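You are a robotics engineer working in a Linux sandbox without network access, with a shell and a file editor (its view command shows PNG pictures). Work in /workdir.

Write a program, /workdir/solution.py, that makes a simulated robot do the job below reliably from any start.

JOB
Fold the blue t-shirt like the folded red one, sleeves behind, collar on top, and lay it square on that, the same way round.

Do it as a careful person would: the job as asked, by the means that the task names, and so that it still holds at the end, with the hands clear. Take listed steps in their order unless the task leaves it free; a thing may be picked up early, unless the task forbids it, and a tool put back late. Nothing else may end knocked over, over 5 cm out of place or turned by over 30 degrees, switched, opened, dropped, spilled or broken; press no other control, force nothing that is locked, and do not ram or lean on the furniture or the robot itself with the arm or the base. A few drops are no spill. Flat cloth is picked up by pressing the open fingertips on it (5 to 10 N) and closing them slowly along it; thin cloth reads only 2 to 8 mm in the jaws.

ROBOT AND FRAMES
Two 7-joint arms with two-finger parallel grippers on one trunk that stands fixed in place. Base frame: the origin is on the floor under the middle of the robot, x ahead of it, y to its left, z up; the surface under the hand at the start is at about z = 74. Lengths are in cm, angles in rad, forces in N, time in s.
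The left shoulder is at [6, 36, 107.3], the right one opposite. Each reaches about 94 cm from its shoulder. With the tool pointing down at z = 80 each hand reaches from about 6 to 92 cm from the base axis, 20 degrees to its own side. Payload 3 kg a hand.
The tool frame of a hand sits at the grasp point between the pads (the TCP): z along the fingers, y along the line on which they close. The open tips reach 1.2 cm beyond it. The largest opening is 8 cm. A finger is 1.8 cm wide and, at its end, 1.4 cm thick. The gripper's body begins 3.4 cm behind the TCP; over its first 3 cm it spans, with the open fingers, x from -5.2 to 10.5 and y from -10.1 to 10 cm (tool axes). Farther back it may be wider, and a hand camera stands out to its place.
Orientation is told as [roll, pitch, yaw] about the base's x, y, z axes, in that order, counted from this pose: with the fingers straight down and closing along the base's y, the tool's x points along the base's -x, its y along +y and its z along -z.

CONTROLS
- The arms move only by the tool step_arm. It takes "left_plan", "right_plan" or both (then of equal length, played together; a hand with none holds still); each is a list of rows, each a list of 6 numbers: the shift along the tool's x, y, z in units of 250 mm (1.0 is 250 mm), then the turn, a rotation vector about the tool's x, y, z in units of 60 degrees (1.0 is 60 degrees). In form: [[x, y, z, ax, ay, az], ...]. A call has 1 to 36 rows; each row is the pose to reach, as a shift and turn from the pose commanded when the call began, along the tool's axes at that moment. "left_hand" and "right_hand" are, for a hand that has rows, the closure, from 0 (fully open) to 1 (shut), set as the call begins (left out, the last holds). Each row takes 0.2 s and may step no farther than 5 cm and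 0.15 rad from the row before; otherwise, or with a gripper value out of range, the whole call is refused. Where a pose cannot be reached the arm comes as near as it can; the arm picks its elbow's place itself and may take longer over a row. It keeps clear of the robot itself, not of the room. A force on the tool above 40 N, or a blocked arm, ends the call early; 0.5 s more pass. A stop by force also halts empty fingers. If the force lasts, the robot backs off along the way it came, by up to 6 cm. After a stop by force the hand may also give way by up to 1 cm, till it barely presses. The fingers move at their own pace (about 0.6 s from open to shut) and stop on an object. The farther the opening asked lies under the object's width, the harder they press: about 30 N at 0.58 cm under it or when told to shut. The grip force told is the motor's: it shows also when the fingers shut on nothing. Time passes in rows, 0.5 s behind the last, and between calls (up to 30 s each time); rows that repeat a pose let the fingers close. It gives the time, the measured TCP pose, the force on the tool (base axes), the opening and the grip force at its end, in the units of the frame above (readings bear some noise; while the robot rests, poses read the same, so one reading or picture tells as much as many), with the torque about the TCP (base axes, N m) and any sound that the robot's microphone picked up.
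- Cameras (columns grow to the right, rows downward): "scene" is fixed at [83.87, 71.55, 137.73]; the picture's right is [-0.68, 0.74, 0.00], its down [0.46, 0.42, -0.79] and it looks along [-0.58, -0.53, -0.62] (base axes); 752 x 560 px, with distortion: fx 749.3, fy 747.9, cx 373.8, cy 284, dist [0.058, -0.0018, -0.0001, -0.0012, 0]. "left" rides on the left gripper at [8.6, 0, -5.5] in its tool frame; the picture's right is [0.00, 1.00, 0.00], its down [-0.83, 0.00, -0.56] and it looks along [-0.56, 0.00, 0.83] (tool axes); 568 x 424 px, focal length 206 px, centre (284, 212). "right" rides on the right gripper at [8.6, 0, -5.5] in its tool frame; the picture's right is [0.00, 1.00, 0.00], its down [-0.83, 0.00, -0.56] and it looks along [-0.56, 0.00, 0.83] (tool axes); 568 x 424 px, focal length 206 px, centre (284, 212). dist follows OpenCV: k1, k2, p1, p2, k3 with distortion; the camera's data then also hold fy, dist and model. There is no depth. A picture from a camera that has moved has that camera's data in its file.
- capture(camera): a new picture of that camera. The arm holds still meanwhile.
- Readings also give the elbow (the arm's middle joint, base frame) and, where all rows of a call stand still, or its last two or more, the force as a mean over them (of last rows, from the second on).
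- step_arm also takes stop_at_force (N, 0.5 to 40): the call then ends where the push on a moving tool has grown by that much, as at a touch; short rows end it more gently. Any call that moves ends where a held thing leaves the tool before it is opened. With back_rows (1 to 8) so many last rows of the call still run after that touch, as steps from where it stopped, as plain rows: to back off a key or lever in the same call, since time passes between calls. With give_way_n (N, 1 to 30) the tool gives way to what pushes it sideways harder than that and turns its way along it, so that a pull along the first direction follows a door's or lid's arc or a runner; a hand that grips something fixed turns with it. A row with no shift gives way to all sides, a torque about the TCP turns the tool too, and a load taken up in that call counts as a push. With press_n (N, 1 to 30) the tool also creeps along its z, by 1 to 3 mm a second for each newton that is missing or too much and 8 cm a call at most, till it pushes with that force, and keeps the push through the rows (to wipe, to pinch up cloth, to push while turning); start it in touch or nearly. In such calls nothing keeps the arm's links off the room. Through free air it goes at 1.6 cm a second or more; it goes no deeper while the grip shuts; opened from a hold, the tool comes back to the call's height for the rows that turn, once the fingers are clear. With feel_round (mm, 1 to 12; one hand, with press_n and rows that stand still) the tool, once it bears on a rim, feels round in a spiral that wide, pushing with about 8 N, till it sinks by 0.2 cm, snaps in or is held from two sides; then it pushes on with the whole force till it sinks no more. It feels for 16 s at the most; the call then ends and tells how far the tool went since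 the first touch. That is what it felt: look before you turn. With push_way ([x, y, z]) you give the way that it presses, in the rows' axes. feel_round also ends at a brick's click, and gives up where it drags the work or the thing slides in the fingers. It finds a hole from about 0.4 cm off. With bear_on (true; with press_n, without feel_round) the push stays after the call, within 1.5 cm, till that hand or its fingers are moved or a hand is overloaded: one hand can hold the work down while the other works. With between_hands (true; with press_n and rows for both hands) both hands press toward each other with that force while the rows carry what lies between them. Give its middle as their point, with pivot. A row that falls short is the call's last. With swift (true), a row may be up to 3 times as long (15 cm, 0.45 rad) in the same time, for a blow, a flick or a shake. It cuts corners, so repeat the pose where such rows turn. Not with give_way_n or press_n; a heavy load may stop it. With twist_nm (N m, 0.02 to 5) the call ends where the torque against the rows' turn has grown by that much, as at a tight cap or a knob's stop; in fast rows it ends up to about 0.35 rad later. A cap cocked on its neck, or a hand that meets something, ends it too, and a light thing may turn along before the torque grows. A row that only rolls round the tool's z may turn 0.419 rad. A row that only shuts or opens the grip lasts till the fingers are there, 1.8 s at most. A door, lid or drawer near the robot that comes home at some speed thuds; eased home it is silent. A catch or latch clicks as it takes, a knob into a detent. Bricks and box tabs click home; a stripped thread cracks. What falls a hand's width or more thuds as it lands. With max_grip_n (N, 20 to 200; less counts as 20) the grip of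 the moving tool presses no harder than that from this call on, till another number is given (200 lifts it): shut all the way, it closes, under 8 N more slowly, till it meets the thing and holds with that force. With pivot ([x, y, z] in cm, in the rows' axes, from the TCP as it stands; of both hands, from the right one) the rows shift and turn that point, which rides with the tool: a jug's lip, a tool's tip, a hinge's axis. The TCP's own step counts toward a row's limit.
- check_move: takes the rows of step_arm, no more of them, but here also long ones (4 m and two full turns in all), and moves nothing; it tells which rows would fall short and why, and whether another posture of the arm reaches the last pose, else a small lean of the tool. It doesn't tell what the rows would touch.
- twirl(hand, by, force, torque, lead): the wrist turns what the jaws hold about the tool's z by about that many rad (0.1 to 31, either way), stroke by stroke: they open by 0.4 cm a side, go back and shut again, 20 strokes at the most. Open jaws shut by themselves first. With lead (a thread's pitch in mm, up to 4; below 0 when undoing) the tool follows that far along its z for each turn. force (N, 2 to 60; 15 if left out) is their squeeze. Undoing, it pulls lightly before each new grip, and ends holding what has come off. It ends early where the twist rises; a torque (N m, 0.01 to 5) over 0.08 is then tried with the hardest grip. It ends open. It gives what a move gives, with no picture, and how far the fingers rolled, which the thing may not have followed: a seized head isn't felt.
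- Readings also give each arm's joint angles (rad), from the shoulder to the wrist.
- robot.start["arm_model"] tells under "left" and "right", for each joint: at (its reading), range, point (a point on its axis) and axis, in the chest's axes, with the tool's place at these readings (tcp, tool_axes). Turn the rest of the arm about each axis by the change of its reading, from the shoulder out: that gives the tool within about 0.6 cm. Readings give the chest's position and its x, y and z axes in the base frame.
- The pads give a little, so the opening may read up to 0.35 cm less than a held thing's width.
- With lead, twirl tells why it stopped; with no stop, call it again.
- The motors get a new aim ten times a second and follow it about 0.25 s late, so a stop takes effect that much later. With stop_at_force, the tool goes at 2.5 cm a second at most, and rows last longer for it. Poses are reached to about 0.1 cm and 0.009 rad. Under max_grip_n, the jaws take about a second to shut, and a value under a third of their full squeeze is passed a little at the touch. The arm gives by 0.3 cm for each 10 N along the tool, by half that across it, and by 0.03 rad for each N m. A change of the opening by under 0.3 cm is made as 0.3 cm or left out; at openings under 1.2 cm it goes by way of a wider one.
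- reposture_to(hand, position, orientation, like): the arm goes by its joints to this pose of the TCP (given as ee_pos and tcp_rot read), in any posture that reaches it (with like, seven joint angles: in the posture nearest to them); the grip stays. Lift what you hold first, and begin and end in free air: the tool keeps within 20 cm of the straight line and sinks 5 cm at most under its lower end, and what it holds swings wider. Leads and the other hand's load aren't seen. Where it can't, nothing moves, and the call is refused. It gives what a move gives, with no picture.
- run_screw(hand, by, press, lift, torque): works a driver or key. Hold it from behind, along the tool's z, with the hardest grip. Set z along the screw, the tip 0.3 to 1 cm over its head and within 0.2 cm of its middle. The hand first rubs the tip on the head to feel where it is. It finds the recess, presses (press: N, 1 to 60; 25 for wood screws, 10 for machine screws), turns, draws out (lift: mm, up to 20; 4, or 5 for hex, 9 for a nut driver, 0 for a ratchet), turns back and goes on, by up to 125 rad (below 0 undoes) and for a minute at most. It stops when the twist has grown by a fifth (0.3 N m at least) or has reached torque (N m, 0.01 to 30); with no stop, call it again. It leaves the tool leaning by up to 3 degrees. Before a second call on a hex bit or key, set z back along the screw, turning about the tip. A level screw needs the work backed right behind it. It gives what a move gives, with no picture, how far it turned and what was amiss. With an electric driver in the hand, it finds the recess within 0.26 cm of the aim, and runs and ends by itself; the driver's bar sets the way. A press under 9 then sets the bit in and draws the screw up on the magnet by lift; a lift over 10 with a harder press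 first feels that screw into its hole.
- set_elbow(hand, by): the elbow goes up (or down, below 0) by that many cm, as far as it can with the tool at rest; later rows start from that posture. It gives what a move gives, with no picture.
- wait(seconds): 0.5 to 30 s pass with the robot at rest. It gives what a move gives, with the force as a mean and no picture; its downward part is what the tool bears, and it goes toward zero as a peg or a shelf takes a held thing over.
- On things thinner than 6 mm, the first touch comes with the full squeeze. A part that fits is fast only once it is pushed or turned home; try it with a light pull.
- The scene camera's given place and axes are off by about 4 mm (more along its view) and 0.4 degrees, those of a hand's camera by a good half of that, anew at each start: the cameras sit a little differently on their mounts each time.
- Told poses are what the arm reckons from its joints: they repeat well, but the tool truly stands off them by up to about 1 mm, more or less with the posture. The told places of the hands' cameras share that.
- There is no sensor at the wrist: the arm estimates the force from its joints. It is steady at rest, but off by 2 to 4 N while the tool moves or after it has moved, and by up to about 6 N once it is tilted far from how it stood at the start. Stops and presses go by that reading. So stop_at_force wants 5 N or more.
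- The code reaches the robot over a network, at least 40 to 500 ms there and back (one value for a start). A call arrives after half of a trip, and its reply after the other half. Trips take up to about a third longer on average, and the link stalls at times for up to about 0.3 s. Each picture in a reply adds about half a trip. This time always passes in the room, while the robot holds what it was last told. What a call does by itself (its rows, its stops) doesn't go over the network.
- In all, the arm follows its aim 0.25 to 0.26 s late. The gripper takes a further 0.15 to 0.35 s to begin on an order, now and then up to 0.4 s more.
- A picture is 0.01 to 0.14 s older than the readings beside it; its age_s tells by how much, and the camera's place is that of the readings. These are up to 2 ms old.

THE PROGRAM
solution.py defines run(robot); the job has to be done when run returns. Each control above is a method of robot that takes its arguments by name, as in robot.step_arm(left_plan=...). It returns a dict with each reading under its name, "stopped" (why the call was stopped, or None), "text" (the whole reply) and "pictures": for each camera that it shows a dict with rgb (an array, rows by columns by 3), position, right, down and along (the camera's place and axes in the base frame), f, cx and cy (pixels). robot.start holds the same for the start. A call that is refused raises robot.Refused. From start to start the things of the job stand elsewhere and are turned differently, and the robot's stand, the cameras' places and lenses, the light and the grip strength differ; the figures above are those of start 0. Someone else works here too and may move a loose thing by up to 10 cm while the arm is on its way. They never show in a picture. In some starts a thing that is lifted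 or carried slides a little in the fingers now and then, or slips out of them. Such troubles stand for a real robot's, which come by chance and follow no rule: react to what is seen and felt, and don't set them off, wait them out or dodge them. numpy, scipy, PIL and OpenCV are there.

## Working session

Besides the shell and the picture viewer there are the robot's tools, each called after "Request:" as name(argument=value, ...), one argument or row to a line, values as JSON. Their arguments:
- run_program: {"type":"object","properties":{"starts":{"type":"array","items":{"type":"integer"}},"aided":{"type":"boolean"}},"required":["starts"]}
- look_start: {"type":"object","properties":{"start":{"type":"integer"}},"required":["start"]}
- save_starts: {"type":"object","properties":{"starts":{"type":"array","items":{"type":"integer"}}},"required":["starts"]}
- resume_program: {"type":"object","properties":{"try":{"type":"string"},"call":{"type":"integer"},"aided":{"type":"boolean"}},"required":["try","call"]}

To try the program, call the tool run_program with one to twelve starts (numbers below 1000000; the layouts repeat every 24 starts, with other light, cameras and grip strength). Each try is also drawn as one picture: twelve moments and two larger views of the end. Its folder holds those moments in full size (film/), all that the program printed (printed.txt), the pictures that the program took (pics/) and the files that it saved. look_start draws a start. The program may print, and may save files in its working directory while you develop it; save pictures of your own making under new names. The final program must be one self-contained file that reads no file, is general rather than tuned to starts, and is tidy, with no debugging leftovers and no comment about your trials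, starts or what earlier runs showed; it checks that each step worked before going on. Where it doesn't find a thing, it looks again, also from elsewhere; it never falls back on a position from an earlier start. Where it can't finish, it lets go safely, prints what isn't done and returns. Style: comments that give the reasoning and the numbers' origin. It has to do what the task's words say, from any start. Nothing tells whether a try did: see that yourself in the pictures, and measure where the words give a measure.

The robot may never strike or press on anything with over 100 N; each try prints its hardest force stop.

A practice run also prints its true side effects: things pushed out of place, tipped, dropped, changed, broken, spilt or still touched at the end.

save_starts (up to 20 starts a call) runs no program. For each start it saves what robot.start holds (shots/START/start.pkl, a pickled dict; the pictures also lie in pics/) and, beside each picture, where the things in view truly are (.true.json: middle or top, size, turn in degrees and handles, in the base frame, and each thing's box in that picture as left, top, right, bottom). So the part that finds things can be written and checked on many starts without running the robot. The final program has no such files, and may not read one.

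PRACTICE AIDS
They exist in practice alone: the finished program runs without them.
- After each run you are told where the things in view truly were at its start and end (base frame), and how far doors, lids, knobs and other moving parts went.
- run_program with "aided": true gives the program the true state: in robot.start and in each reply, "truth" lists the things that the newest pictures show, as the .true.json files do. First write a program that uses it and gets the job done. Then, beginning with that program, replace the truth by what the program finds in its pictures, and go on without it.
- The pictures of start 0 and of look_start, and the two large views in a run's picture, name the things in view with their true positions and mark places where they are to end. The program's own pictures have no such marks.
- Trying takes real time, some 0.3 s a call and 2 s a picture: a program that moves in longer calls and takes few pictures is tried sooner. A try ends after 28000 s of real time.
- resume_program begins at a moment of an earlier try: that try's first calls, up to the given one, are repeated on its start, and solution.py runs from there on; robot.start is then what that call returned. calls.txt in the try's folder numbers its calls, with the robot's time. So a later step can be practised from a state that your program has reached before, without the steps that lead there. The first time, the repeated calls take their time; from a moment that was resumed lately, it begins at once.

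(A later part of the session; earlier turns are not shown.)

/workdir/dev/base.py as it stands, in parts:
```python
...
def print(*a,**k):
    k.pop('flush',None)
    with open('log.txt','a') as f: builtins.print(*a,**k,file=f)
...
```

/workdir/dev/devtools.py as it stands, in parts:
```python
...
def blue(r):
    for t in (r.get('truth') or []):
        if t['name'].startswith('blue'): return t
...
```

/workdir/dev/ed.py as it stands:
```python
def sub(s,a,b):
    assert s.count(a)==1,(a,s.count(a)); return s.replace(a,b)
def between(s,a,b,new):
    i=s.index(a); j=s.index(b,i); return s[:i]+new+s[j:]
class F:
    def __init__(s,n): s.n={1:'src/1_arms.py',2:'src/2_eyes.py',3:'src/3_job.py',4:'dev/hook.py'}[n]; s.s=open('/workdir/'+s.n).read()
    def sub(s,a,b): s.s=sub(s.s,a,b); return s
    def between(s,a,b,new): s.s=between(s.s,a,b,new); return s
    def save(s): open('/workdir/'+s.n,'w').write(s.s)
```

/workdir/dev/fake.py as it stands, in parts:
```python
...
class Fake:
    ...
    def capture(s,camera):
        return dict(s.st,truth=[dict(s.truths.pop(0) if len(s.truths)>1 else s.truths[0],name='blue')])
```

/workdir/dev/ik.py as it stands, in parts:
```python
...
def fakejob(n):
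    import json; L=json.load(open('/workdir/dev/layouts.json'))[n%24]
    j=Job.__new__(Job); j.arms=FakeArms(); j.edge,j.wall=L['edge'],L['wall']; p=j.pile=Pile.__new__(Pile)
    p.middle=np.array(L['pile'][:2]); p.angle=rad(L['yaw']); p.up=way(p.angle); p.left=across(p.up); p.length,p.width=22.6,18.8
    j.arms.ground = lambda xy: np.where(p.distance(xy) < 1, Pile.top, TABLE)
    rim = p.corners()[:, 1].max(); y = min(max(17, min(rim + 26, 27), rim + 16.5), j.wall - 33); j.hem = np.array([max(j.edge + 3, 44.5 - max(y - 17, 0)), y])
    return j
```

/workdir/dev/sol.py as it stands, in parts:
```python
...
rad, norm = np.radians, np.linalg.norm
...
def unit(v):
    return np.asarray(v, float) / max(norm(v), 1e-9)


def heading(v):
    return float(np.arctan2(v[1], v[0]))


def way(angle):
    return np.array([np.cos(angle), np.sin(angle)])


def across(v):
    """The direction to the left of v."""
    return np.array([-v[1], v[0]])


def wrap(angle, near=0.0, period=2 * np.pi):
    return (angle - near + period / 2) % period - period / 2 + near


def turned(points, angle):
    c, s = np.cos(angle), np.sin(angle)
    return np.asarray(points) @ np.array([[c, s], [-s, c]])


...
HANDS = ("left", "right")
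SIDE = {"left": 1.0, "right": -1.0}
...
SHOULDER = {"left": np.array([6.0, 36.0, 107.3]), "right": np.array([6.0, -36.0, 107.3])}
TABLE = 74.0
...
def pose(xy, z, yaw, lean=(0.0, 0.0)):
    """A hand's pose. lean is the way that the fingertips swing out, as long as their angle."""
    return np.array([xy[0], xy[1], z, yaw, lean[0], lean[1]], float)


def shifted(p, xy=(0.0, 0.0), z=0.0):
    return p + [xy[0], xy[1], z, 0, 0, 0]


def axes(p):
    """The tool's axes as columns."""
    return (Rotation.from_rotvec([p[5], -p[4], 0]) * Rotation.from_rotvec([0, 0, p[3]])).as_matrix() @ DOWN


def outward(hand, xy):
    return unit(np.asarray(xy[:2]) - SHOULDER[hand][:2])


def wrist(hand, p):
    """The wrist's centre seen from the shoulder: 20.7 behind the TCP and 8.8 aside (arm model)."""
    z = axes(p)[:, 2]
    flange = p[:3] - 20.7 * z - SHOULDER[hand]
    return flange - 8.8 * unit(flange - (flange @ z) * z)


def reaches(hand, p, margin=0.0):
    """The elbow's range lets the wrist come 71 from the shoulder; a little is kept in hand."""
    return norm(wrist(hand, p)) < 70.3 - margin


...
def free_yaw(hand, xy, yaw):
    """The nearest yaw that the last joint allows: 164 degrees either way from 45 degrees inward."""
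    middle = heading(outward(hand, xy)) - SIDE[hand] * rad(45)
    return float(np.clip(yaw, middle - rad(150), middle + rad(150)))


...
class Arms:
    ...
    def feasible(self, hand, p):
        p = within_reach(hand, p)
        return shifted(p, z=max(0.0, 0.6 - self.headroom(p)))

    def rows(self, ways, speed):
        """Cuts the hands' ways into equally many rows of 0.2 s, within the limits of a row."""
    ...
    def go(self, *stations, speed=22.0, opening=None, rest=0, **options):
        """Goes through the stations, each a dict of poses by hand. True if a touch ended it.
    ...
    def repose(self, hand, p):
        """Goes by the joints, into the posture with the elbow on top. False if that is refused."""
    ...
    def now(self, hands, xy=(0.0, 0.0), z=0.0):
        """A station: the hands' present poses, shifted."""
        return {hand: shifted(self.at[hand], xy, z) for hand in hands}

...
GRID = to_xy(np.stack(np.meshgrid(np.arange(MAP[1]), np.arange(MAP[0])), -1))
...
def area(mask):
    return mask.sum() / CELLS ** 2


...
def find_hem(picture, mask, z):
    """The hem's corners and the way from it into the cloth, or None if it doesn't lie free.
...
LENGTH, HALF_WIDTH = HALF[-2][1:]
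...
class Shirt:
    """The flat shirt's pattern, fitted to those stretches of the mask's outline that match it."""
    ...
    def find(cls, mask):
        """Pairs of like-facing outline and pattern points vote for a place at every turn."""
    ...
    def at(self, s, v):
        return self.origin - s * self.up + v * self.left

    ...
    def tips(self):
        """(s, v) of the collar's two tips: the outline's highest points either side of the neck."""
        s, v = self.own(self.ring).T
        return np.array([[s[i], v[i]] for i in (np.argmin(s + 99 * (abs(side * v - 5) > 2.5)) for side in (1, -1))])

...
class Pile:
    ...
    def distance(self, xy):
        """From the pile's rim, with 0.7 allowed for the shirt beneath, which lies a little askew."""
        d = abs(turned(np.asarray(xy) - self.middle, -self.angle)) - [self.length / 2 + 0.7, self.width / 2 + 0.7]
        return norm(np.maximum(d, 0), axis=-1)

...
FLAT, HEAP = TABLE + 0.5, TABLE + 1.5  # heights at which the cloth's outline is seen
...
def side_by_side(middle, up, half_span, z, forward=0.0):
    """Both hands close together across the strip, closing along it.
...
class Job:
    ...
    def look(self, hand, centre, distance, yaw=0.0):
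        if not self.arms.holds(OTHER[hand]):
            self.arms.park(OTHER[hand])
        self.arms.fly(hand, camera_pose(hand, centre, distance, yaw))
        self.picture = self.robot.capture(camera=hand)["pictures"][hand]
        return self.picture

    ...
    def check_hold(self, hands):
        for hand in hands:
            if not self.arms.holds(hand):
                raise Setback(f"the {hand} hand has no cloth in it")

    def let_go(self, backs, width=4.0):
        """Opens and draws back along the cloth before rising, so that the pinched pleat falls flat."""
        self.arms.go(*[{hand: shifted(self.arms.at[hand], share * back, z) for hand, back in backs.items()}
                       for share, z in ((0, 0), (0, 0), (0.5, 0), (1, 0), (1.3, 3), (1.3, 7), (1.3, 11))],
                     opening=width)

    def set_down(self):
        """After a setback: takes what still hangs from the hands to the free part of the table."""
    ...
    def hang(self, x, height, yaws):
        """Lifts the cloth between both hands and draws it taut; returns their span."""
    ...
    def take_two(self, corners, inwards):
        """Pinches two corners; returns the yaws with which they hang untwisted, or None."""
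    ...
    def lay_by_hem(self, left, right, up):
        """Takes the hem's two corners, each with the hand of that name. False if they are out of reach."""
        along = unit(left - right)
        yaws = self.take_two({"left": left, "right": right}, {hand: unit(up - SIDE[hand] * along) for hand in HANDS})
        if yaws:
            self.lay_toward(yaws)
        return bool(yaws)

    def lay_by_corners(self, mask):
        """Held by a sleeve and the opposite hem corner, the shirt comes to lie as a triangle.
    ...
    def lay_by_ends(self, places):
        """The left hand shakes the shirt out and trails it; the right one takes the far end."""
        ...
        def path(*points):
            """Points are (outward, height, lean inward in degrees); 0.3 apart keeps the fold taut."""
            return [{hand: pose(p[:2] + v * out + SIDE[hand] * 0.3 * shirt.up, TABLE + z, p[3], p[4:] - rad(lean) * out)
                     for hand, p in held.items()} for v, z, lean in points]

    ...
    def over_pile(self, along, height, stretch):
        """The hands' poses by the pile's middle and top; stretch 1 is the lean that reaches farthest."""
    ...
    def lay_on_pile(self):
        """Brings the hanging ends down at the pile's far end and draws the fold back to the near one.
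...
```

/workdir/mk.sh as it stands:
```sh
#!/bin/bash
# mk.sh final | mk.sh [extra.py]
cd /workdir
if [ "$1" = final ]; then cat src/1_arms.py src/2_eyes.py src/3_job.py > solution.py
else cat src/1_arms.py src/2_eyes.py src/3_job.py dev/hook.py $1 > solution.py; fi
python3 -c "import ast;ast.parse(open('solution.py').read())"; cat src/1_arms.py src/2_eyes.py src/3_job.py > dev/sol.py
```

View /workdir/runs/048_start0/film.png

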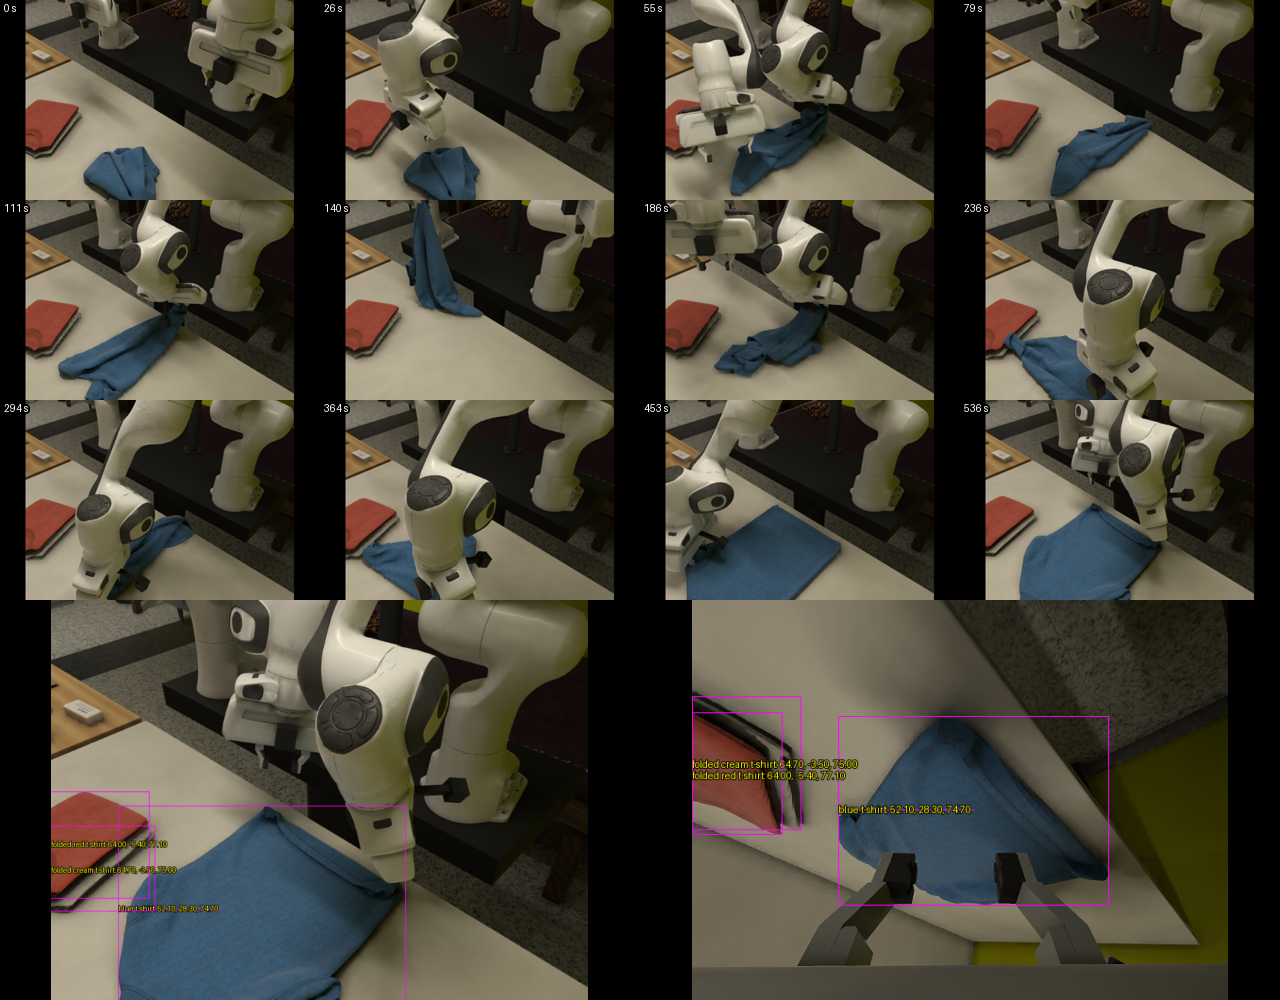

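```bash
cd /workdir && cp -r src /tmp/src_v3 && cat > /tmp/e.py <<'E'
import sys; sys.path.insert(0,'/workdir/dev')
from ed import F
f=F(1)
f.sub('''# place, and the corners of the gripper's body (wide along y, the camera's housing along x).''','''# place, the corners of the gripper's body (wide along y, the camera's housing along x) and its tips.''')
f.sub('''(10.5, 2), (-5.2, 3))])''','''(10.5, 2), (-5.2, 3))] + [[0, 0, 0.6]])''')
f.sub('''    while not reaches(hand, q) and norm(q[4:]) < rad(72):
        q[4:] += rad(1) * outward(hand, p)
''','''    while not reaches(hand, q) and norm(wrist(hand, q + step)) < norm(wrist(hand, q)) - 0.02:
        q += step
''').sub('''    q = p.copy()
''','''    q, step = p.copy(), pose((0, 0), 0, 0, rad(1) * outward(hand, p))
''').sub('''        q[4:] -= rad(1) * outward(hand, p)
''','''        q -= step
''')
f.sub('''            legs = {hand: (rows[hand][-1], self.feasible(hand, goal)) for hand, goal in zip(ways, goals)}
''','''            legs = {hand: (rows[hand][-1], self.feasible(hand, goal)) for hand, goal in zip(ways, goals)}
            # A hand that begins a little off what is feasible comes back to it by degrees.
            off = {hand: a - self.feasible(hand, a) for hand, (a, _) in legs.items()}
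''').sub('''                cut = {hand: [a] + [self.feasible(hand, a + (b - a) * i / n) for i in range(1, n + 1)]
                       for hand, (a, b) in legs.items()}
''','''                cut = {hand: [self.feasible(hand, a + (b - a) * t) + (1 - t) * off[hand] for t in np.linspace(0, 1, n + 1)]
                       for hand, (a, b) in legs.items()}
''')
f.sub('''        self.at = {hand: pose((0, 0), 0, 0) for hand in HANDS}
''','''        self.berth = {hand: SHOULDER[hand][:2] + (36, 0) for hand in HANDS}
        self.at = {hand: pose((0, 0), 0, 0) for hand in HANDS}
''').sub("pose((42, SIDE[hand] * 36), 106, 0)","pose(self.berth[hand], 106, 0)")
f.save()
f=F(3)
f.sub('''        self.lays = self.misses = 0      # lays since the last shaking out; pinches that caught nothing
''','''        self.lays = self.misses = 0      # lays since the last shaking out; pinches that caught nothing
        self.by_hem = False              # whether the last lay was by the hem
''')
f.sub('''        self.near = GRID[blue].mean(0) if''','''        self.arms.berth["left"][1] = max(36, y + 19)
        self.near = GRID[blue].mean(0) if''')
f.sub('''                        if reaches(hand, p):
                            break
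                    if (reaches(hand, p) and''','''                        if reaches(hand, p, 0.5):
                            break
                    if (reaches(hand, p, 0.5) and''')
f.between('''    def hang(self''','''    def take_two(''','''    def hang(self, x, y, height, yaws):
        """Lifts the cloth between both hands and draws it taut; returns their span."""
        arms = self.arms
        span = max(norm(arms.at["left"][:2] - arms.at["right"][:2]) - 3, 24)

        def station(x, span):
            return {hand: pose((x, y + SIDE[hand] * span / 2), TABLE + height, yaws[hand]) for hand in HANDS}

        # Straight moves leave the upper arm swung to where the hand came from, and then the
        # elbow backs into the wall. At x = 57 the upper arm stands upright and is set straight.
        arms.go(arms.now(HANDS, z=12), station(57, span))
        arms.repose("left", arms.at["left"])
        arms.go(station(x, span))
        arms.go(station(x, max(span, WIDEST)), stop_at_force=5)
        self.check_hold(HANDS)
        return arms.at["left"][1] - arms.at["right"][1] - 1.5

    def sweep(self, y, span, yaws, path, speed):
        """Carries the taut edge along a path of (x, height, forward lean in degrees)."""
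        self.arms.go(*[{hand: pose((x, y + SIDE[hand] * span / 2), TABLE + z, yaws[hand], (rad(lean), 0))
                        for hand in HANDS} for x, z, lean in path], speed=speed)
        self.check_hold(HANDS)

    def lay_away(self, yaws):
        """The hanging end lands near the robot and the held edge is drawn away over it, past the pile."""
        x, y = max(self.edge, self.hem[0] - 4.5), self.hem[1]
        span = self.hang(x + 4, y, 38, yaws)
        y = max(y, min(self.pile.corners()[:, 1].max() + 4 + span / 2, self.wall - 15 - span / 2))
        self.sweep(y, span, yaws, [(x + 3, 33, 0), (x + 9, 28, 0), (x + 20, 18, 0), (x + 32, 7, 0), (x + 36, 3, 0)], 22)
        self.let_go({hand: np.array([1.0, 0.0]) for hand in HANDS})

    def lay_toward(self, yaws):
        """Held by the hem: a swing throws the collar out, and the rest is drawn flat from there."""
        x, y = self.hem
        span, far = self.hang(max(x + 6.5, 46), y, 48, yaws), min(x + LENGTH, 86)
        self.sweep(y, span, yaws, [(far, 45, 0), (far - 10.5, 30, 0), (x + 17.5, 18, 0), (x + 7.5, 7, 10),
                                   (x + 3.5, 3, 15)], 70)
        self.sweep(y, span, yaws, [(x + 1.5, 2.6, 15)], 22)
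        self.let_go({hand: np.array([-1.0, 0.0]) for hand in HANDS})
        self.by_hem = True

''')
f.sub('''SPAN = 4.3  ''','''WIDEST = 47.0                          # the shirt's diagonal (50.5) less what two pinches take up
SPAN = 4.3  ''')
f.between('''    def lay_by_corners(''','''    def lay_by_ends(''','''    def lay_by_corners(self, mask, left, right):
        """Takes two corners of the outline and lays the shirt away. False if they are out of reach."""
        points, corners = GRID[mask], {"left": left, "right": right}
        yaws = norm(left - right) > 24 and self.take_two(
            corners, {hand: unit(points[norm(points - c, axis=1) < 5].mean(0) - c) for hand, c in corners.items()})
        if yaws:
            self.lay_away(yaws)
        return bool(yaws)

    def lay_further(self, mask, after_hem):
        """The next lay for a shirt that is spread but not yet flat. False if none can be made."""
        def outermost(*directions):
            return [GRID[mask][np.argmax(GRID[mask] @ direction)] for direction in directions]

        # A hem that curls keeps its curl when it is pinched again; hung from the sleeves it falls straight.
        if after_hem and self.lay_by_corners(mask, *outermost((0.7, 1), (0.7, -1))):
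            return True
        hem = find_hem(self.picture, mask, FLAT)
        if hem:
            (right, left), up = sorted(hem[:2], key=lambda corner: corner @ (0.5, 1)), hem[2]
            along = unit(left - right)
            # A lay by the hem that turns the shirt over leaves the hem turned up.
            if along @ across(up) < 0 and self.lay_by_corners(mask, *outermost(0.7 * up + along, 0.7 * up - along)):
                return True
            if self.lay_by_hem(left, right, up) or self.lay_by_hem(right, left, up):
                return True
        # Held by a sleeve and the opposite hem corner, the shirt comes to lie as a triangle. Its apex
        # and the end farther from it are both sleeves, or the two corners of one side.
        left, apex, right = outermost((0.3, 1), (-1, 0), (0.3, -1))
        return self.lay_by_corners(mask, *((apex, right) if 2 * apex[1] - left[1] - right[1] > 14 else (left, apex)))

    def trail_line(self):
        """Where the hanging end is to land, and the heading from the left hand's last place to there."""
        shoulder = SHOULDER["left"][:2]
        for line in rad(np.arange(-32, -17)):  # straight toward the shoulder, passing the pile with 11 to spare
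            if self.pile.distance(shoulder + np.outer(np.arange(40, 85, 2), way(line))).min() > 11:
                return shoulder + 74 * way(line), line
        return self.hem + (11, -10), rad(-125)  # the pile is in the way: from in front of it to the far left

''')
f.sub('''        arms, shoulder = self.arms, SHOULDER["left"][:2]
        swings = (0, 20, -20, 40, -40, 60, -60, 90)
''','''        arms, swings = self.arms, (0, 20, -20, 40, -40, 60, -60, 90)
''')
f.between('''        # Trail along the line''','''        arms.go(arms.now(["left"], z=16)''','''        end, line = self.trail_line()
        yaw = free_yaw("left", end - 18 * way(line), wrap(p[3] + line - rad(60) - heading(out), rad(-70)))

        def trail(*path):
            return [{"left": pose(end + r * way(line), TABLE + z, yaw)} for r, z in path]

''')
f.sub('''            picture = self.look("right", shoulder + (far - 4) * way(line), 40,
                                heading(outward("right", shoulder + far * way(line))))
''','''            picture = self.look("right", end - 4 * way(line), 40, heading(outward("right", end)))
''')
f.sub('''            shirt, hem, places = Shirt.find(mask), find_hem(self.picture, mask, FLAT), []
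            hopeful = self.lays <= 5 and area(mask) > 500
''','''            shirt, places, hopeful = Shirt.find(mask), [], self.lays <= 6 and area(mask) > 500
            after_hem, self.by_hem = self.by_hem, False
''')
f.between('''            elif hopeful:
''','''            if not places:''','''            elif hopeful and self.lay_further(mask, after_hem):
                continue
''')
f.sub("for _ in range(16):\n            mask","for _ in range(20):\n            mask")
f.between('''    def over_pile(''','''    def lay_on_pile(''','''    def over_pile(self, along, height, stretch):
        """The hands' poses by the pile's middle and top; stretch 1 is the lean that reaches farthest."""
        pile = self.pile
        poses = side_by_side(pile.middle + along * pile.up, pile.up, SPAN + 0.3, pile.top + height)
        forward, aside = stretch * (rad(14) * turned(outward("left", poses["left"]), -pile.angle) + (rad(35), 0))
        poses["left"][4:] += forward * pile.up + aside * pile.left
        # The right hand mirrors the lean aside, or the cloth hangs askew. Leaning as far forward would
        # straighten its wrist, which then has to spin; instead its tips are set level with the others.
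        poses["right"][4:] += 0.25 * forward * pile.up - aside * pile.left
        lead = 1.2 * (axes(poses["left"])[:, 2] - axes(poses["right"])[:, 2])
        poses["right"] = shifted(poses["right"], (lead[:2] @ pile.up) * pile.up, lead[2])
        return poses

''')
f.sub("half_span, z, forward=0.0):","half_span, z):").sub("rad(forward) * up - SIDE[hand] * rad(22) * left","-SIDE[hand] * rad(22) * left")
f.sub("SPAN, z + 7), opening=5)","SPAN, z + 7), opening=6.5)").sub("SPAN, z), 5, press=9)","SPAN, z), 6.5, press=9)")
f.sub('''            job.set_down()
''','''            job.lays += 2  # the same lay is not tried over and over
            job.set_down()
''')
f.save()
E
python3 /tmp/e.py && ./mk.sh && cat > /tmp/t.py <<'E'
import sys; sys.path.insert(0,'/workdir/dev')
from ik import *
for n in range(24):
    j=fakejob(n); e,l=j.trail_line(); print(n,e.round(),round(np.degrees(l)),'toR',norm(e-SHOULDER['right'][:2]).round(),'hem',j.hem.round(1),'rim',j.pile.corners()[:,1].max().round(1),'wall',j.wall)
E
python3 /tmp/t.py
```

```text
0 [45. 18.] -125 toR 66.0 hem [33.8 27.7] rim 11.2 wall 84
1 [69. -3.] -32 toR 71.0 hem [44.5 17. ] rim -15.9 wall 64
2 [73.  4.] -26 toR 77.0 hem [39.3 22.2] rim -3.8 wall 64
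3 [69. -3.] -32 toR 71.0 hem [44.5 17. ] rim -22.8 wall 54
4 [69. -3.] -32 toR 71.0 hem [44.5 17. ] rim -17.2 wall 54
5 [69. -3.] -32 toR 71.0 hem [44.5 17. ] rim -21.4 wall 59
6 [70. -1.] -30 toR 73.0 hem [44.5 17. ] rim -16.0 wall 54
7 [69. -3.] -32 toR 71.0 hem [44.5 17. ] rim -28.3 wall 54
8 [72.  2.] -27 toR 76.0 hem [48 17] rim -12.1 wall 69
9 [69. -3.] -32 toR 71.0 hem [44.5 17. ] rim -20.9 wall 54
10 [69. -3.] -32 toR 71.0 hem [44.5 17. ] rim -12.1 wall 59
11 [69. -3.] -32 toR 71.0 hem [44.5 17. ] rim -18.4 wall 54
12 [70. -1.] -30 toR 73.0 hem [44.5 17. ] rim -15.0 wall 54
13 [69. -3.] -32 toR 71.0 hem [44.5 17. ] rim -19.6 wall 54
14 [71.  0.] -29 toR 74.0 hem [44.5 17. ] rim -16.9 wall 54
15 [71.  0.] -29 toR 74.0 hem [44.5 17. ] rim -9.7 wall 59
16 [71.  0.] -29 toR 74.0 hem [44.5 17. ] rim -15.8 wall 59
17 [69. -3.] -32 toR 71.0 hem [44.5 17. ] rim -18.5 wall 54
18 [69. -3.] -32 toR 71.0 hem [44.5 17. ] rim -24.4 wall 54
19 [69. -3.] -32 toR 71.0 hem [44.5 17. ] rim -24.7 wall 54
20 [71.  0.] -29 toR 74.0 hem [44.5 17. ] rim -15.7 wall 54
21 [73.  4.] -26 toR 77.0 hem [42.9 18.6] rim -7.4 wall 59
22 [69. -3.] -32 toR 71.0 hem [44.5 17. ] rim -23.2 wall 54
23 [71.  0.] -29 toR 74.0 hem [48 17] rim -16.4 wall 59
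```

```bash
cd /workdir && cat > /tmp/e.py <<'E'
import sys; sys.path.insert(0,'/workdir/dev')
from ed import F
F(3).sub("wrap(p[3] + line - rad(60) - heading(out), rad(-70)))","p[3] + wrap(line - rad(60) - heading(out)))").save()
F(4).sub("m.startswith('lay_by') or m in (","m.startswith('lay_by') or m in ('trail_line', ").sub("LIMIT = 520","LIMIT = 420").save()
E
python3 /tmp/e.py; cat > dev/x13.py <<'E'
FLICKS = dict(
  V0=((20, 26, .1), (8, 25, .55), (0, 29, 1), (0, 20, 1), (2, 9, .8), (3, 7, .7)),
  V1=((26, 26, 0), (21, 25, .15), (10, 25, .55), (0, 29, 1), (0, 20, 1), (2, 9, .8), (3, 7, .7)),
  V2=((10, 26, .4), (20, 26, .1), (20, 26, .1), (9, 25, .55), (0, 29, 1), (0, 20, 1), (2, 9, .8), (3, 7, .7)),
  V3=((20, 26, .1), (8, 25, .55), (0, 29, 1), (0, 16, 1), (2, 7, .8)),
  V4=((22, 26, .1), (11, 25, .55), (0, 29, 1), (0, 24, 1), (0, 12, 1), (2, 7, .8)),
)
_lay = Job.lay_on_pile
def _lay2(self):
    global LIMIT
    LIMIT = 1e9
    arms, over, pile = self.arms, self.over_pile, self.pile
    far = -5.0
    if not reaches("left", over(pile.length / 2, 22, 1)["left"]):
        for name, V in FLICKS.items():
            arms.go(over(far - V[0][0], V[0][1], V[0][2]), speed=16, rest=5); t = arms.last['clock']
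            arms.go(*[over(far - b, z, s) for b, z, s in V[1:]], speed=74); dt = arms.last['clock'] - t
            self.check_hold(HANDS)
            r = self.robot.capture(camera='left'); pickle.dump(dict(r['pictures']['left'], pile=(pile.middle, pile.angle), truth=r.get('truth')), open(name + '.pkl', 'wb')); tr = blue(r)
            f = lambda q: np.c_[turned(np.atleast_2d(q)[:, :2] - pile.middle, -pile.angle), np.atleast_2d(q)[:, 2]]
            log('FLICK', name, 'dt', dt, *(['neck', f(tr['neck'])[0], 'hem', f(tr['own_corners'])[:2, 0]] if tr else []), 'w', arms.last['left_width'], arms.last['right_width'])
            arms.go(over(far, 27, .7), speed=14)
    _lay(self)
Job.lay_on_pile = _lay2
_in2 = Job.inspect
Job.inspect = lambda self: (_in2(self), [])[1]
E
./mk.sh dev/x13.py
```

```text
(no output)
```

Request:
run_program(
  starts=[0,24,1,2,3,7,11,12,18,42,21,23],
  aided=true,
)

```text
start 0: the program ran to its end; ended at 257 s after 96 calls; force stops 0; side effects: none; picture: runs/050_start0/film.png
truly, at the start (base frame, cm): blue t-shirt middle [57.7, 33.6, 76.8], its own corners (two of the hem, then the upper outer ends) [[53.0, 31.4, 74.2], [56.1, 36.7, 74.2], [52.7, 39.4, 75.0], [57.9, 26.7, 74.1]], the middle of its top edge [63.9, 34.5, 75.5], 20% lying open; folded red t-shirt middle [63.0, -2.3, 77.1], turned -63.0 degrees; folded cream t-shirt middle [63.7, -1.9, 75.0], turned -65.0 degrees
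truly, at the end (base frame, cm): blue t-shirt middle [61.5, -3.4, 79.7], its own corners (two of the hem, then the upper outer ends) [[67.4, 3.2, 78.7], [66.7, -1.4, 80.1], [66.2, 0.7, 79.5], [68.3, -3.2, 80.6]], the middle of its top edge [71.5, 2.5, 78.3], 28% lying open; small power bank middle [38.8, -48.0, 75.1], turned -85.0 degrees; ink cartridge box middle [52.8, -47.0, 76.4], turned -6.0 degrees; travel mouse middle [46.8, -58.5, 75.6], turned -98.0 degrees; webcam box middle [59.8, -57.5, 76.5], turned -84.0 degrees
Done: the blue shirt lies folded on the red one.

start 24: the program ran to its end; ended at 264 s after 111 calls; force stops 0; side effects: none; picture: runs/050_start24/film.png
truly, at the start (base frame, cm): blue t-shirt middle [57.7, 33.6, 76.8], its own corners (two of the hem, then the upper outer ends) [[53.1, 31.4, 74.2], [56.1, 36.7, 74.2], [52.7, 39.4, 75.0], [57.9, 26.7, 74.1]], the middle of its top edge [63.9, 34.5, 75.5], 20% lying open; folded red t-shirt middle [63.0, -2.3, 77.1], turned -63.0 degrees; folded cream t-shirt middle [63.7, -1.9, 75.0], turned -65.0 degrees
truly, at the end (base frame, cm): blue t-shirt middle [61.8, -2.9, 79.9], its own corners (two of the hem, then the upper outer ends) [[69.2, 4.0, 79.0], [70.1, -0.8, 78.9], [65.6, 0.1, 79.8], [65.4, -2.4, 80.8]], the middle of its top edge [71.7, 1.6, 78.3], 26% lying open; small power bank middle [38.8, -48.0, 75.1], turned -85.0 degrees; ink cartridge box middle [52.8, -47.0, 76.4], turned -6.0 degrees; travel mouse middle [46.8, -58.5, 75.6], turned -98.0 degrees; webcam box middle [59.8, -57.5, 76.5], turned -84.0 degrees
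Setback: the left hand has no cloth in it
Done: the blue shirt lies folded on the red one.

start 1: the program ran to its end; ended at 389 s after 174 calls; force stops 0; side effects: none; picture: runs/050_start1/film.png
truly, at the start (base frame, cm): blue t-shirt middle [60.5, 14.6, 76.8], its own corners (two of the hem, then the upper outer ends) [[57.2, 10.6, 74.2], [57.8, 16.8, 74.2], [53.6, 17.8, 75.0], [63.6, 8.4, 74.1]], the middle of its top edge [65.8, 17.9, 75.5], 20% lying open; folded red t-shirt middle [63.4, -27.6, 77.1], turned -103.0 degrees; folded cream t-shirt middle [64.3, -27.7, 75.0], turned -105.0 degrees
truly, at the end (base frame, cm): blue t-shirt middle [58.0, -25.2, 80.7], its own corners (two of the hem, then the upper outer ends) [[58.9, -22.2, 78.6], [58.4, -25.7, 79.1], [57.6, -22.6, 78.4], [59.7, -28.2, 78.6]], the middle of its top edge [63.0, -27.7, 78.3], 17% lying open; folded red t-shirt middle [63.3, -27.6, 77.1], turned -103.0 degrees; folded cream t-shirt middle [64.3, -27.7, 75.0], turned -105.0 degrees; ink cartridge box middle [52.8, -67.0, 76.4], turned -6.0 degrees; small power bank middle [38.8, -68.0, 75.1], turned -85.0 degrees
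Done: the blue shirt lies folded on the red one.

start 2: the program ran to its end; ended at 332 s after 135 calls; force stops 0; side effects: none; picture: runs/050_start2/film.png
truly, at the start (base frame, cm): blue t-shirt middle [61.5, 13.4, 76.8], its own corners (two of the hem, then the upper outer ends) [[56.7, 11.5, 74.2], [60.1, 16.6, 74.2], [56.8, 19.5, 75.0], [61.3, 6.5, 74.1]], the middle of its top edge [67.7, 13.9, 75.5], 20% lying open; folded red t-shirt middle [65.1, -17.5, 77.1], turned -119.0 degrees; folded cream t-shirt middle [66.0, -17.2, 75.0], turned -122.0 degrees
truly, at the end (base frame, cm): blue t-shirt middle [64.0, -17.5, 79.8], its own corners (two of the hem, then the upper outer ends) [[74.8, -16.8, 79.0], [68.8, -25.3, 80.1], [67.6, -16.5, 79.1], [67.1, -17.2, 80.4]], the middle of its top edge [73.9, -22.1, 78.3], 27% lying open; folded red t-shirt middle [65.1, -17.5, 77.1], turned -119.0 degrees; folded cream t-shirt middle [66.0, -17.2, 75.0], turned -122.0 degrees; ink cartridge box middle [52.8, -67.0, 76.4], turned -6.0 degrees; small power bank middle [38.8, -68.0, 75.1], turned -85.0 degrees
Done: the blue shirt lies folded on the red one.

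start 3: the program ran to its end; ended at 343 s after 144 calls; force stops 0; side effects: none; picture: runs/050_start3/film.png
truly, at the start (base frame, cm): blue t-shirt middle [63.0, 0.7, 76.8], its own corners (two of the hem, then the upper outer ends) [[60.0, -3.5, 74.2], [60.0, 2.7, 74.2], [55.8, 3.4, 75.0], [66.5, -5.2, 74.1]], the middle of its top edge [67.9, 4.5, 75.5], 21% lying open; folded red t-shirt middle [58.6, -35.4, 77.1], turned -109.0 degrees; folded cream t-shirt middle [59.5, -35.1, 75.0], turned -112.0 degrees
truly, at the end (base frame, cm): blue t-shirt middle [55.1, -33.7, 79.9], its own corners (two of the hem, then the upper outer ends) [[60.8, -35.6, 78.4], [59.8, -36.6, 78.7], [59.0, -35.9, 78.5], [61.3, -38.1, 78.8]], the middle of its top edge [67.5, -38.1, 78.5], 28% lying open; folded red t-shirt middle [58.6, -35.4, 77.1], turned -109.0 degrees; folded cream t-shirt middle [59.5, -35.1, 75.0], turned -112.0 degrees
Done: the blue shirt lies folded on the red one.

start 7: the program ran to its end; ended at 446 s after 181 calls; force stops 0; side effects: none; picture: runs/050_start7/film.png
truly, at the start (base frame, cm): blue t-shirt middle [66.7, -0.3, 76.8], its own corners (two of the hem, then the upper outer ends) [[62.9, -3.8, 74.2], [64.2, 2.2, 74.2], [60.2, 3.7, 75.0], [69.0, -6.8, 74.1]], the middle of its top edge [72.3, 2.4, 75.5], 20% lying open; folded red t-shirt middle [65.9, -38.1, 77.1], turned -88.0 degrees; folded cream t-shirt middle [66.9, -37.6, 75.0], turned -90.0 degrees
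truly, at the end (base frame, cm): blue t-shirt middle [65.2, 16.8, 74.9], its own corners (two of the hem, then the upper outer ends) [[73.6, 32.8, 74.4], [71.7, 20.8, 74.1], [58.1, 19.6, 74.1], [78.3, -0.6, 75.2]], the middle of its top edge [53.3, 3.3, 74.2], 54% lying open; folded cream t-shirt middle [66.9, -37.6, 75.0], turned -90.0 degrees; folded red t-shirt middle [65.9, -38.1, 77.1], turned -88.0 degrees
Setback: stopped in row 1 (left hand): the arm was blocked (forearm on something outside); the commanded pose is now the measured one
The left hand was held up on its way out: stopped in row 2 (left hand): the arm was blocked; the commanded pose is now the measured one
The right hand was held up on its way out: an arm fell short
The right hand was held up on its way out: an arm fell short

start 11: the program ran to its end; ended at 247 s after 118 calls; force stops 0; side effects: none; picture: runs/050_start11/film.png
truly, at the start (base frame, cm): blue t-shirt middle [64.8, 3.3, 76.8], its own corners (two of the hem, then the upper outer ends) [[62.5, -1.3, 74.2], [61.6, 4.8, 74.2], [57.3, 4.8, 75.0], [69.2, -2.0, 74.1]], the middle of its top edge [69.1, 7.8, 75.5], 20% lying open; folded red t-shirt middle [64.7, -31.8, 77.1], turned -116.0 degrees; folded cream t-shirt middle [65.6, -31.4, 75.0], turned -119.0 degrees
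truly, at the end (base frame, cm): blue t-shirt middle [63.5, -31.5, 79.5], its own corners (two of the hem, then the upper outer ends) [[76.7, -28.7, 79.1], [69.1, -38.1, 79.2], [69.4, -32.5, 79.2], [68.6, -36.9, 80.3]], the middle of its top edge [73.6, -37.3, 78.3], 28% lying open; folded red t-shirt middle [64.7, -31.8, 77.1], turned -116.0 degrees; folded cream t-shirt middle [65.6, -31.4, 75.0], turned -119.0 degrees
Done: the blue shirt lies folded on the red one.

start 12: the program ran to its end; ended at 467 s after 187 calls; force stops 0; side effects: none; picture: runs/050_start12/film.png
truly, at the start (base frame, cm): blue t-shirt middle [66.1, -3.4, 76.8], its own corners (two of the hem, then the upper outer ends) [[61.9, -6.3, 74.2], [64.1, -0.5, 74.2], [60.3, 1.6, 75.0], [67.4, -10.1, 74.1]], the middle of its top edge [72.1, -1.5, 75.5], 20% lying open; folded red t-shirt middle [74.7, -28.1, 77.1], turned -113.0 degrees; folded cream t-shirt middle [75.6, -27.7, 75.0], turned -115.0 degrees
truly, at the end (base frame, cm): blue t-shirt middle [72.4, -27.5, 79.6], its own corners (two of the hem, then the upper outer ends) [[81.2, -28.2, 78.6], [78.1, -35.0, 78.3], [77.0, -26.6, 78.7], [77.1, -33.1, 79.6]], the middle of its top edge [82.6, -32.7, 78.3], 27% lying open; folded red t-shirt middle [74.7, -28.1, 77.1], turned -113.0 degrees
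Setback: stopped in row 5 (left hand): the held thing left the tool; the commanded pose is now the measured one
Done: the blue shirt lies folded on the red one.

start 18: the program ran to its end; ended at 328 s after 145 calls; force stops 0; side effects: none; picture: runs/050_start18/film.png
truly, at the start (base frame, cm): blue t-shirt middle [68.0, 3.1, 76.8], its own corners (two of the hem, then the upper outer ends) [[63.2, 1.2, 74.2], [66.6, 6.4, 74.2], [63.4, 9.3, 75.0], [67.8, -3.7, 74.1]], the middle of its top edge [74.2, 3.7, 75.5], 20% lying open; folded red t-shirt middle [71.6, -36.1, 77.1], turned -103.0 degrees; folded cream t-shirt middle [72.6, -36.1, 75.0], turned -106.0 degrees
truly, at the end (base frame, cm): blue t-shirt middle [66.9, -34.6, 80.0], its own corners (two of the hem, then the upper outer ends) [[74.1, -33.4, 78.6], [72.9, -36.1, 78.9], [71.1, -36.1, 78.8], [74.3, -36.0, 78.7]], the middle of its top edge [80.3, -37.4, 78.6], 25% lying open; folded red t-shirt middle [71.6, -36.1, 77.1], turned -103.0 degrees; folded cream t-shirt middle [72.6, -36.1, 75.0], turned -106.0 degrees
Done: the blue shirt lies folded on the red one.

start 42: the program ran to its end; ended at 271 s after 116 calls; force stops 0; side effects: none; picture: runs/050_start42/film.png
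truly, at the start (base frame, cm): blue t-shirt middle [68.0, 3.1, 76.8], its own corners (two of the hem, then the upper outer ends) [[63.2, 1.2, 74.2], [66.6, 6.4, 74.2], [63.4, 9.3, 75.0], [67.8, -3.7, 74.1]], the middle of its top edge [74.2, 3.7, 75.5], 20% lying open; folded red t-shirt middle [71.6, -36.1, 77.1], turned -103.0 degrees; folded cream t-shirt middle [72.6, -36.1, 75.0], turned -106.0 degrees
truly, at the end (base frame, cm): blue t-shirt middle [66.8, -34.5, 79.7], its own corners (two of the hem, then the upper outer ends) [[77.6, -29.9, 78.9], [71.7, -39.3, 78.4], [73.1, -34.4, 78.7], [73.2, -38.2, 79.6]], the middle of its top edge [78.4, -38.1, 78.3], 25% lying open; folded red t-shirt middle [71.6, -36.1, 77.1], turned -103.0 degrees; folded cream t-shirt middle [72.6, -36.1, 75.0], turned -106.0 degrees
Done: the blue shirt lies folded on the red one.

start 21: the program ran to its end; ended at 449 s after 163 calls; force stops 0; side effects: none; picture: runs/050_start21/film.png
truly, at the start (base frame, cm): blue t-shirt middle [64.7, 4.1, 76.8], its own corners (two of the hem, then the upper outer ends) [[60.4, 1.3, 74.2], [62.8, 7.0, 74.2], [59.1, 9.3, 75.0], [65.8, -2.7, 74.1]], the middle of its top edge [70.8, 5.7, 75.5], 20% lying open; folded red t-shirt middle [69.5, -20.1, 77.1], turned -110.0 degrees; folded cream t-shirt middle [70.4, -19.9, 75.0], turned -112.0 degrees
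truly, at the end (base frame, cm): blue t-shirt middle [69.0, 18.6, 75.1], its own corners (two of the hem, then the upper outer ends) [[65.6, 5.1, 74.9], [65.1, -5.4, 74.5], [48.7, 22.7, 74.1], [70.9, 36.9, 74.6]], the middle of its top edge [69.8, 29.0, 74.2], 52% lying open; folded red t-shirt middle [69.5, -20.1, 77.1], turned -110.0 degrees; folded cream t-shirt middle [70.4, -19.9, 75.0], turned -112.0 degrees

start 23: the program ran to its end; ended at 398 s after 172 calls; force stops 0; side effects: none; picture: runs/050_start23/film.png
truly, at the start (base frame, cm): blue t-shirt middle [72.4, 11.4, 76.8], its own corners (two of the hem, then the upper outer ends) [[67.6, 9.7, 74.2], [71.1, 14.7, 74.2], [67.9, 17.7, 75.0], [72.0, 4.6, 74.1]], the middle of its top edge [78.6, 11.7, 75.5], 20% lying open; folded red t-shirt middle [78.7, -26.4, 77.1], turned -87.0 degrees; folded cream t-shirt middle [79.8, -25.8, 75.0], turned -89.0 degrees
truly, at the end (base frame, cm): blue t-shirt middle [76.5, -26.3, 79.7], its own corners (two of the hem, then the upper outer ends) [[86.0, -22.0, 78.4], [84.2, -33.9, 78.5], [80.7, -24.9, 78.6], [82.9, -28.2, 79.4]], the middle of its top edge [89.3, -26.7, 78.5], 27% lying open
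Done: the blue shirt lies folded on the red one.
```

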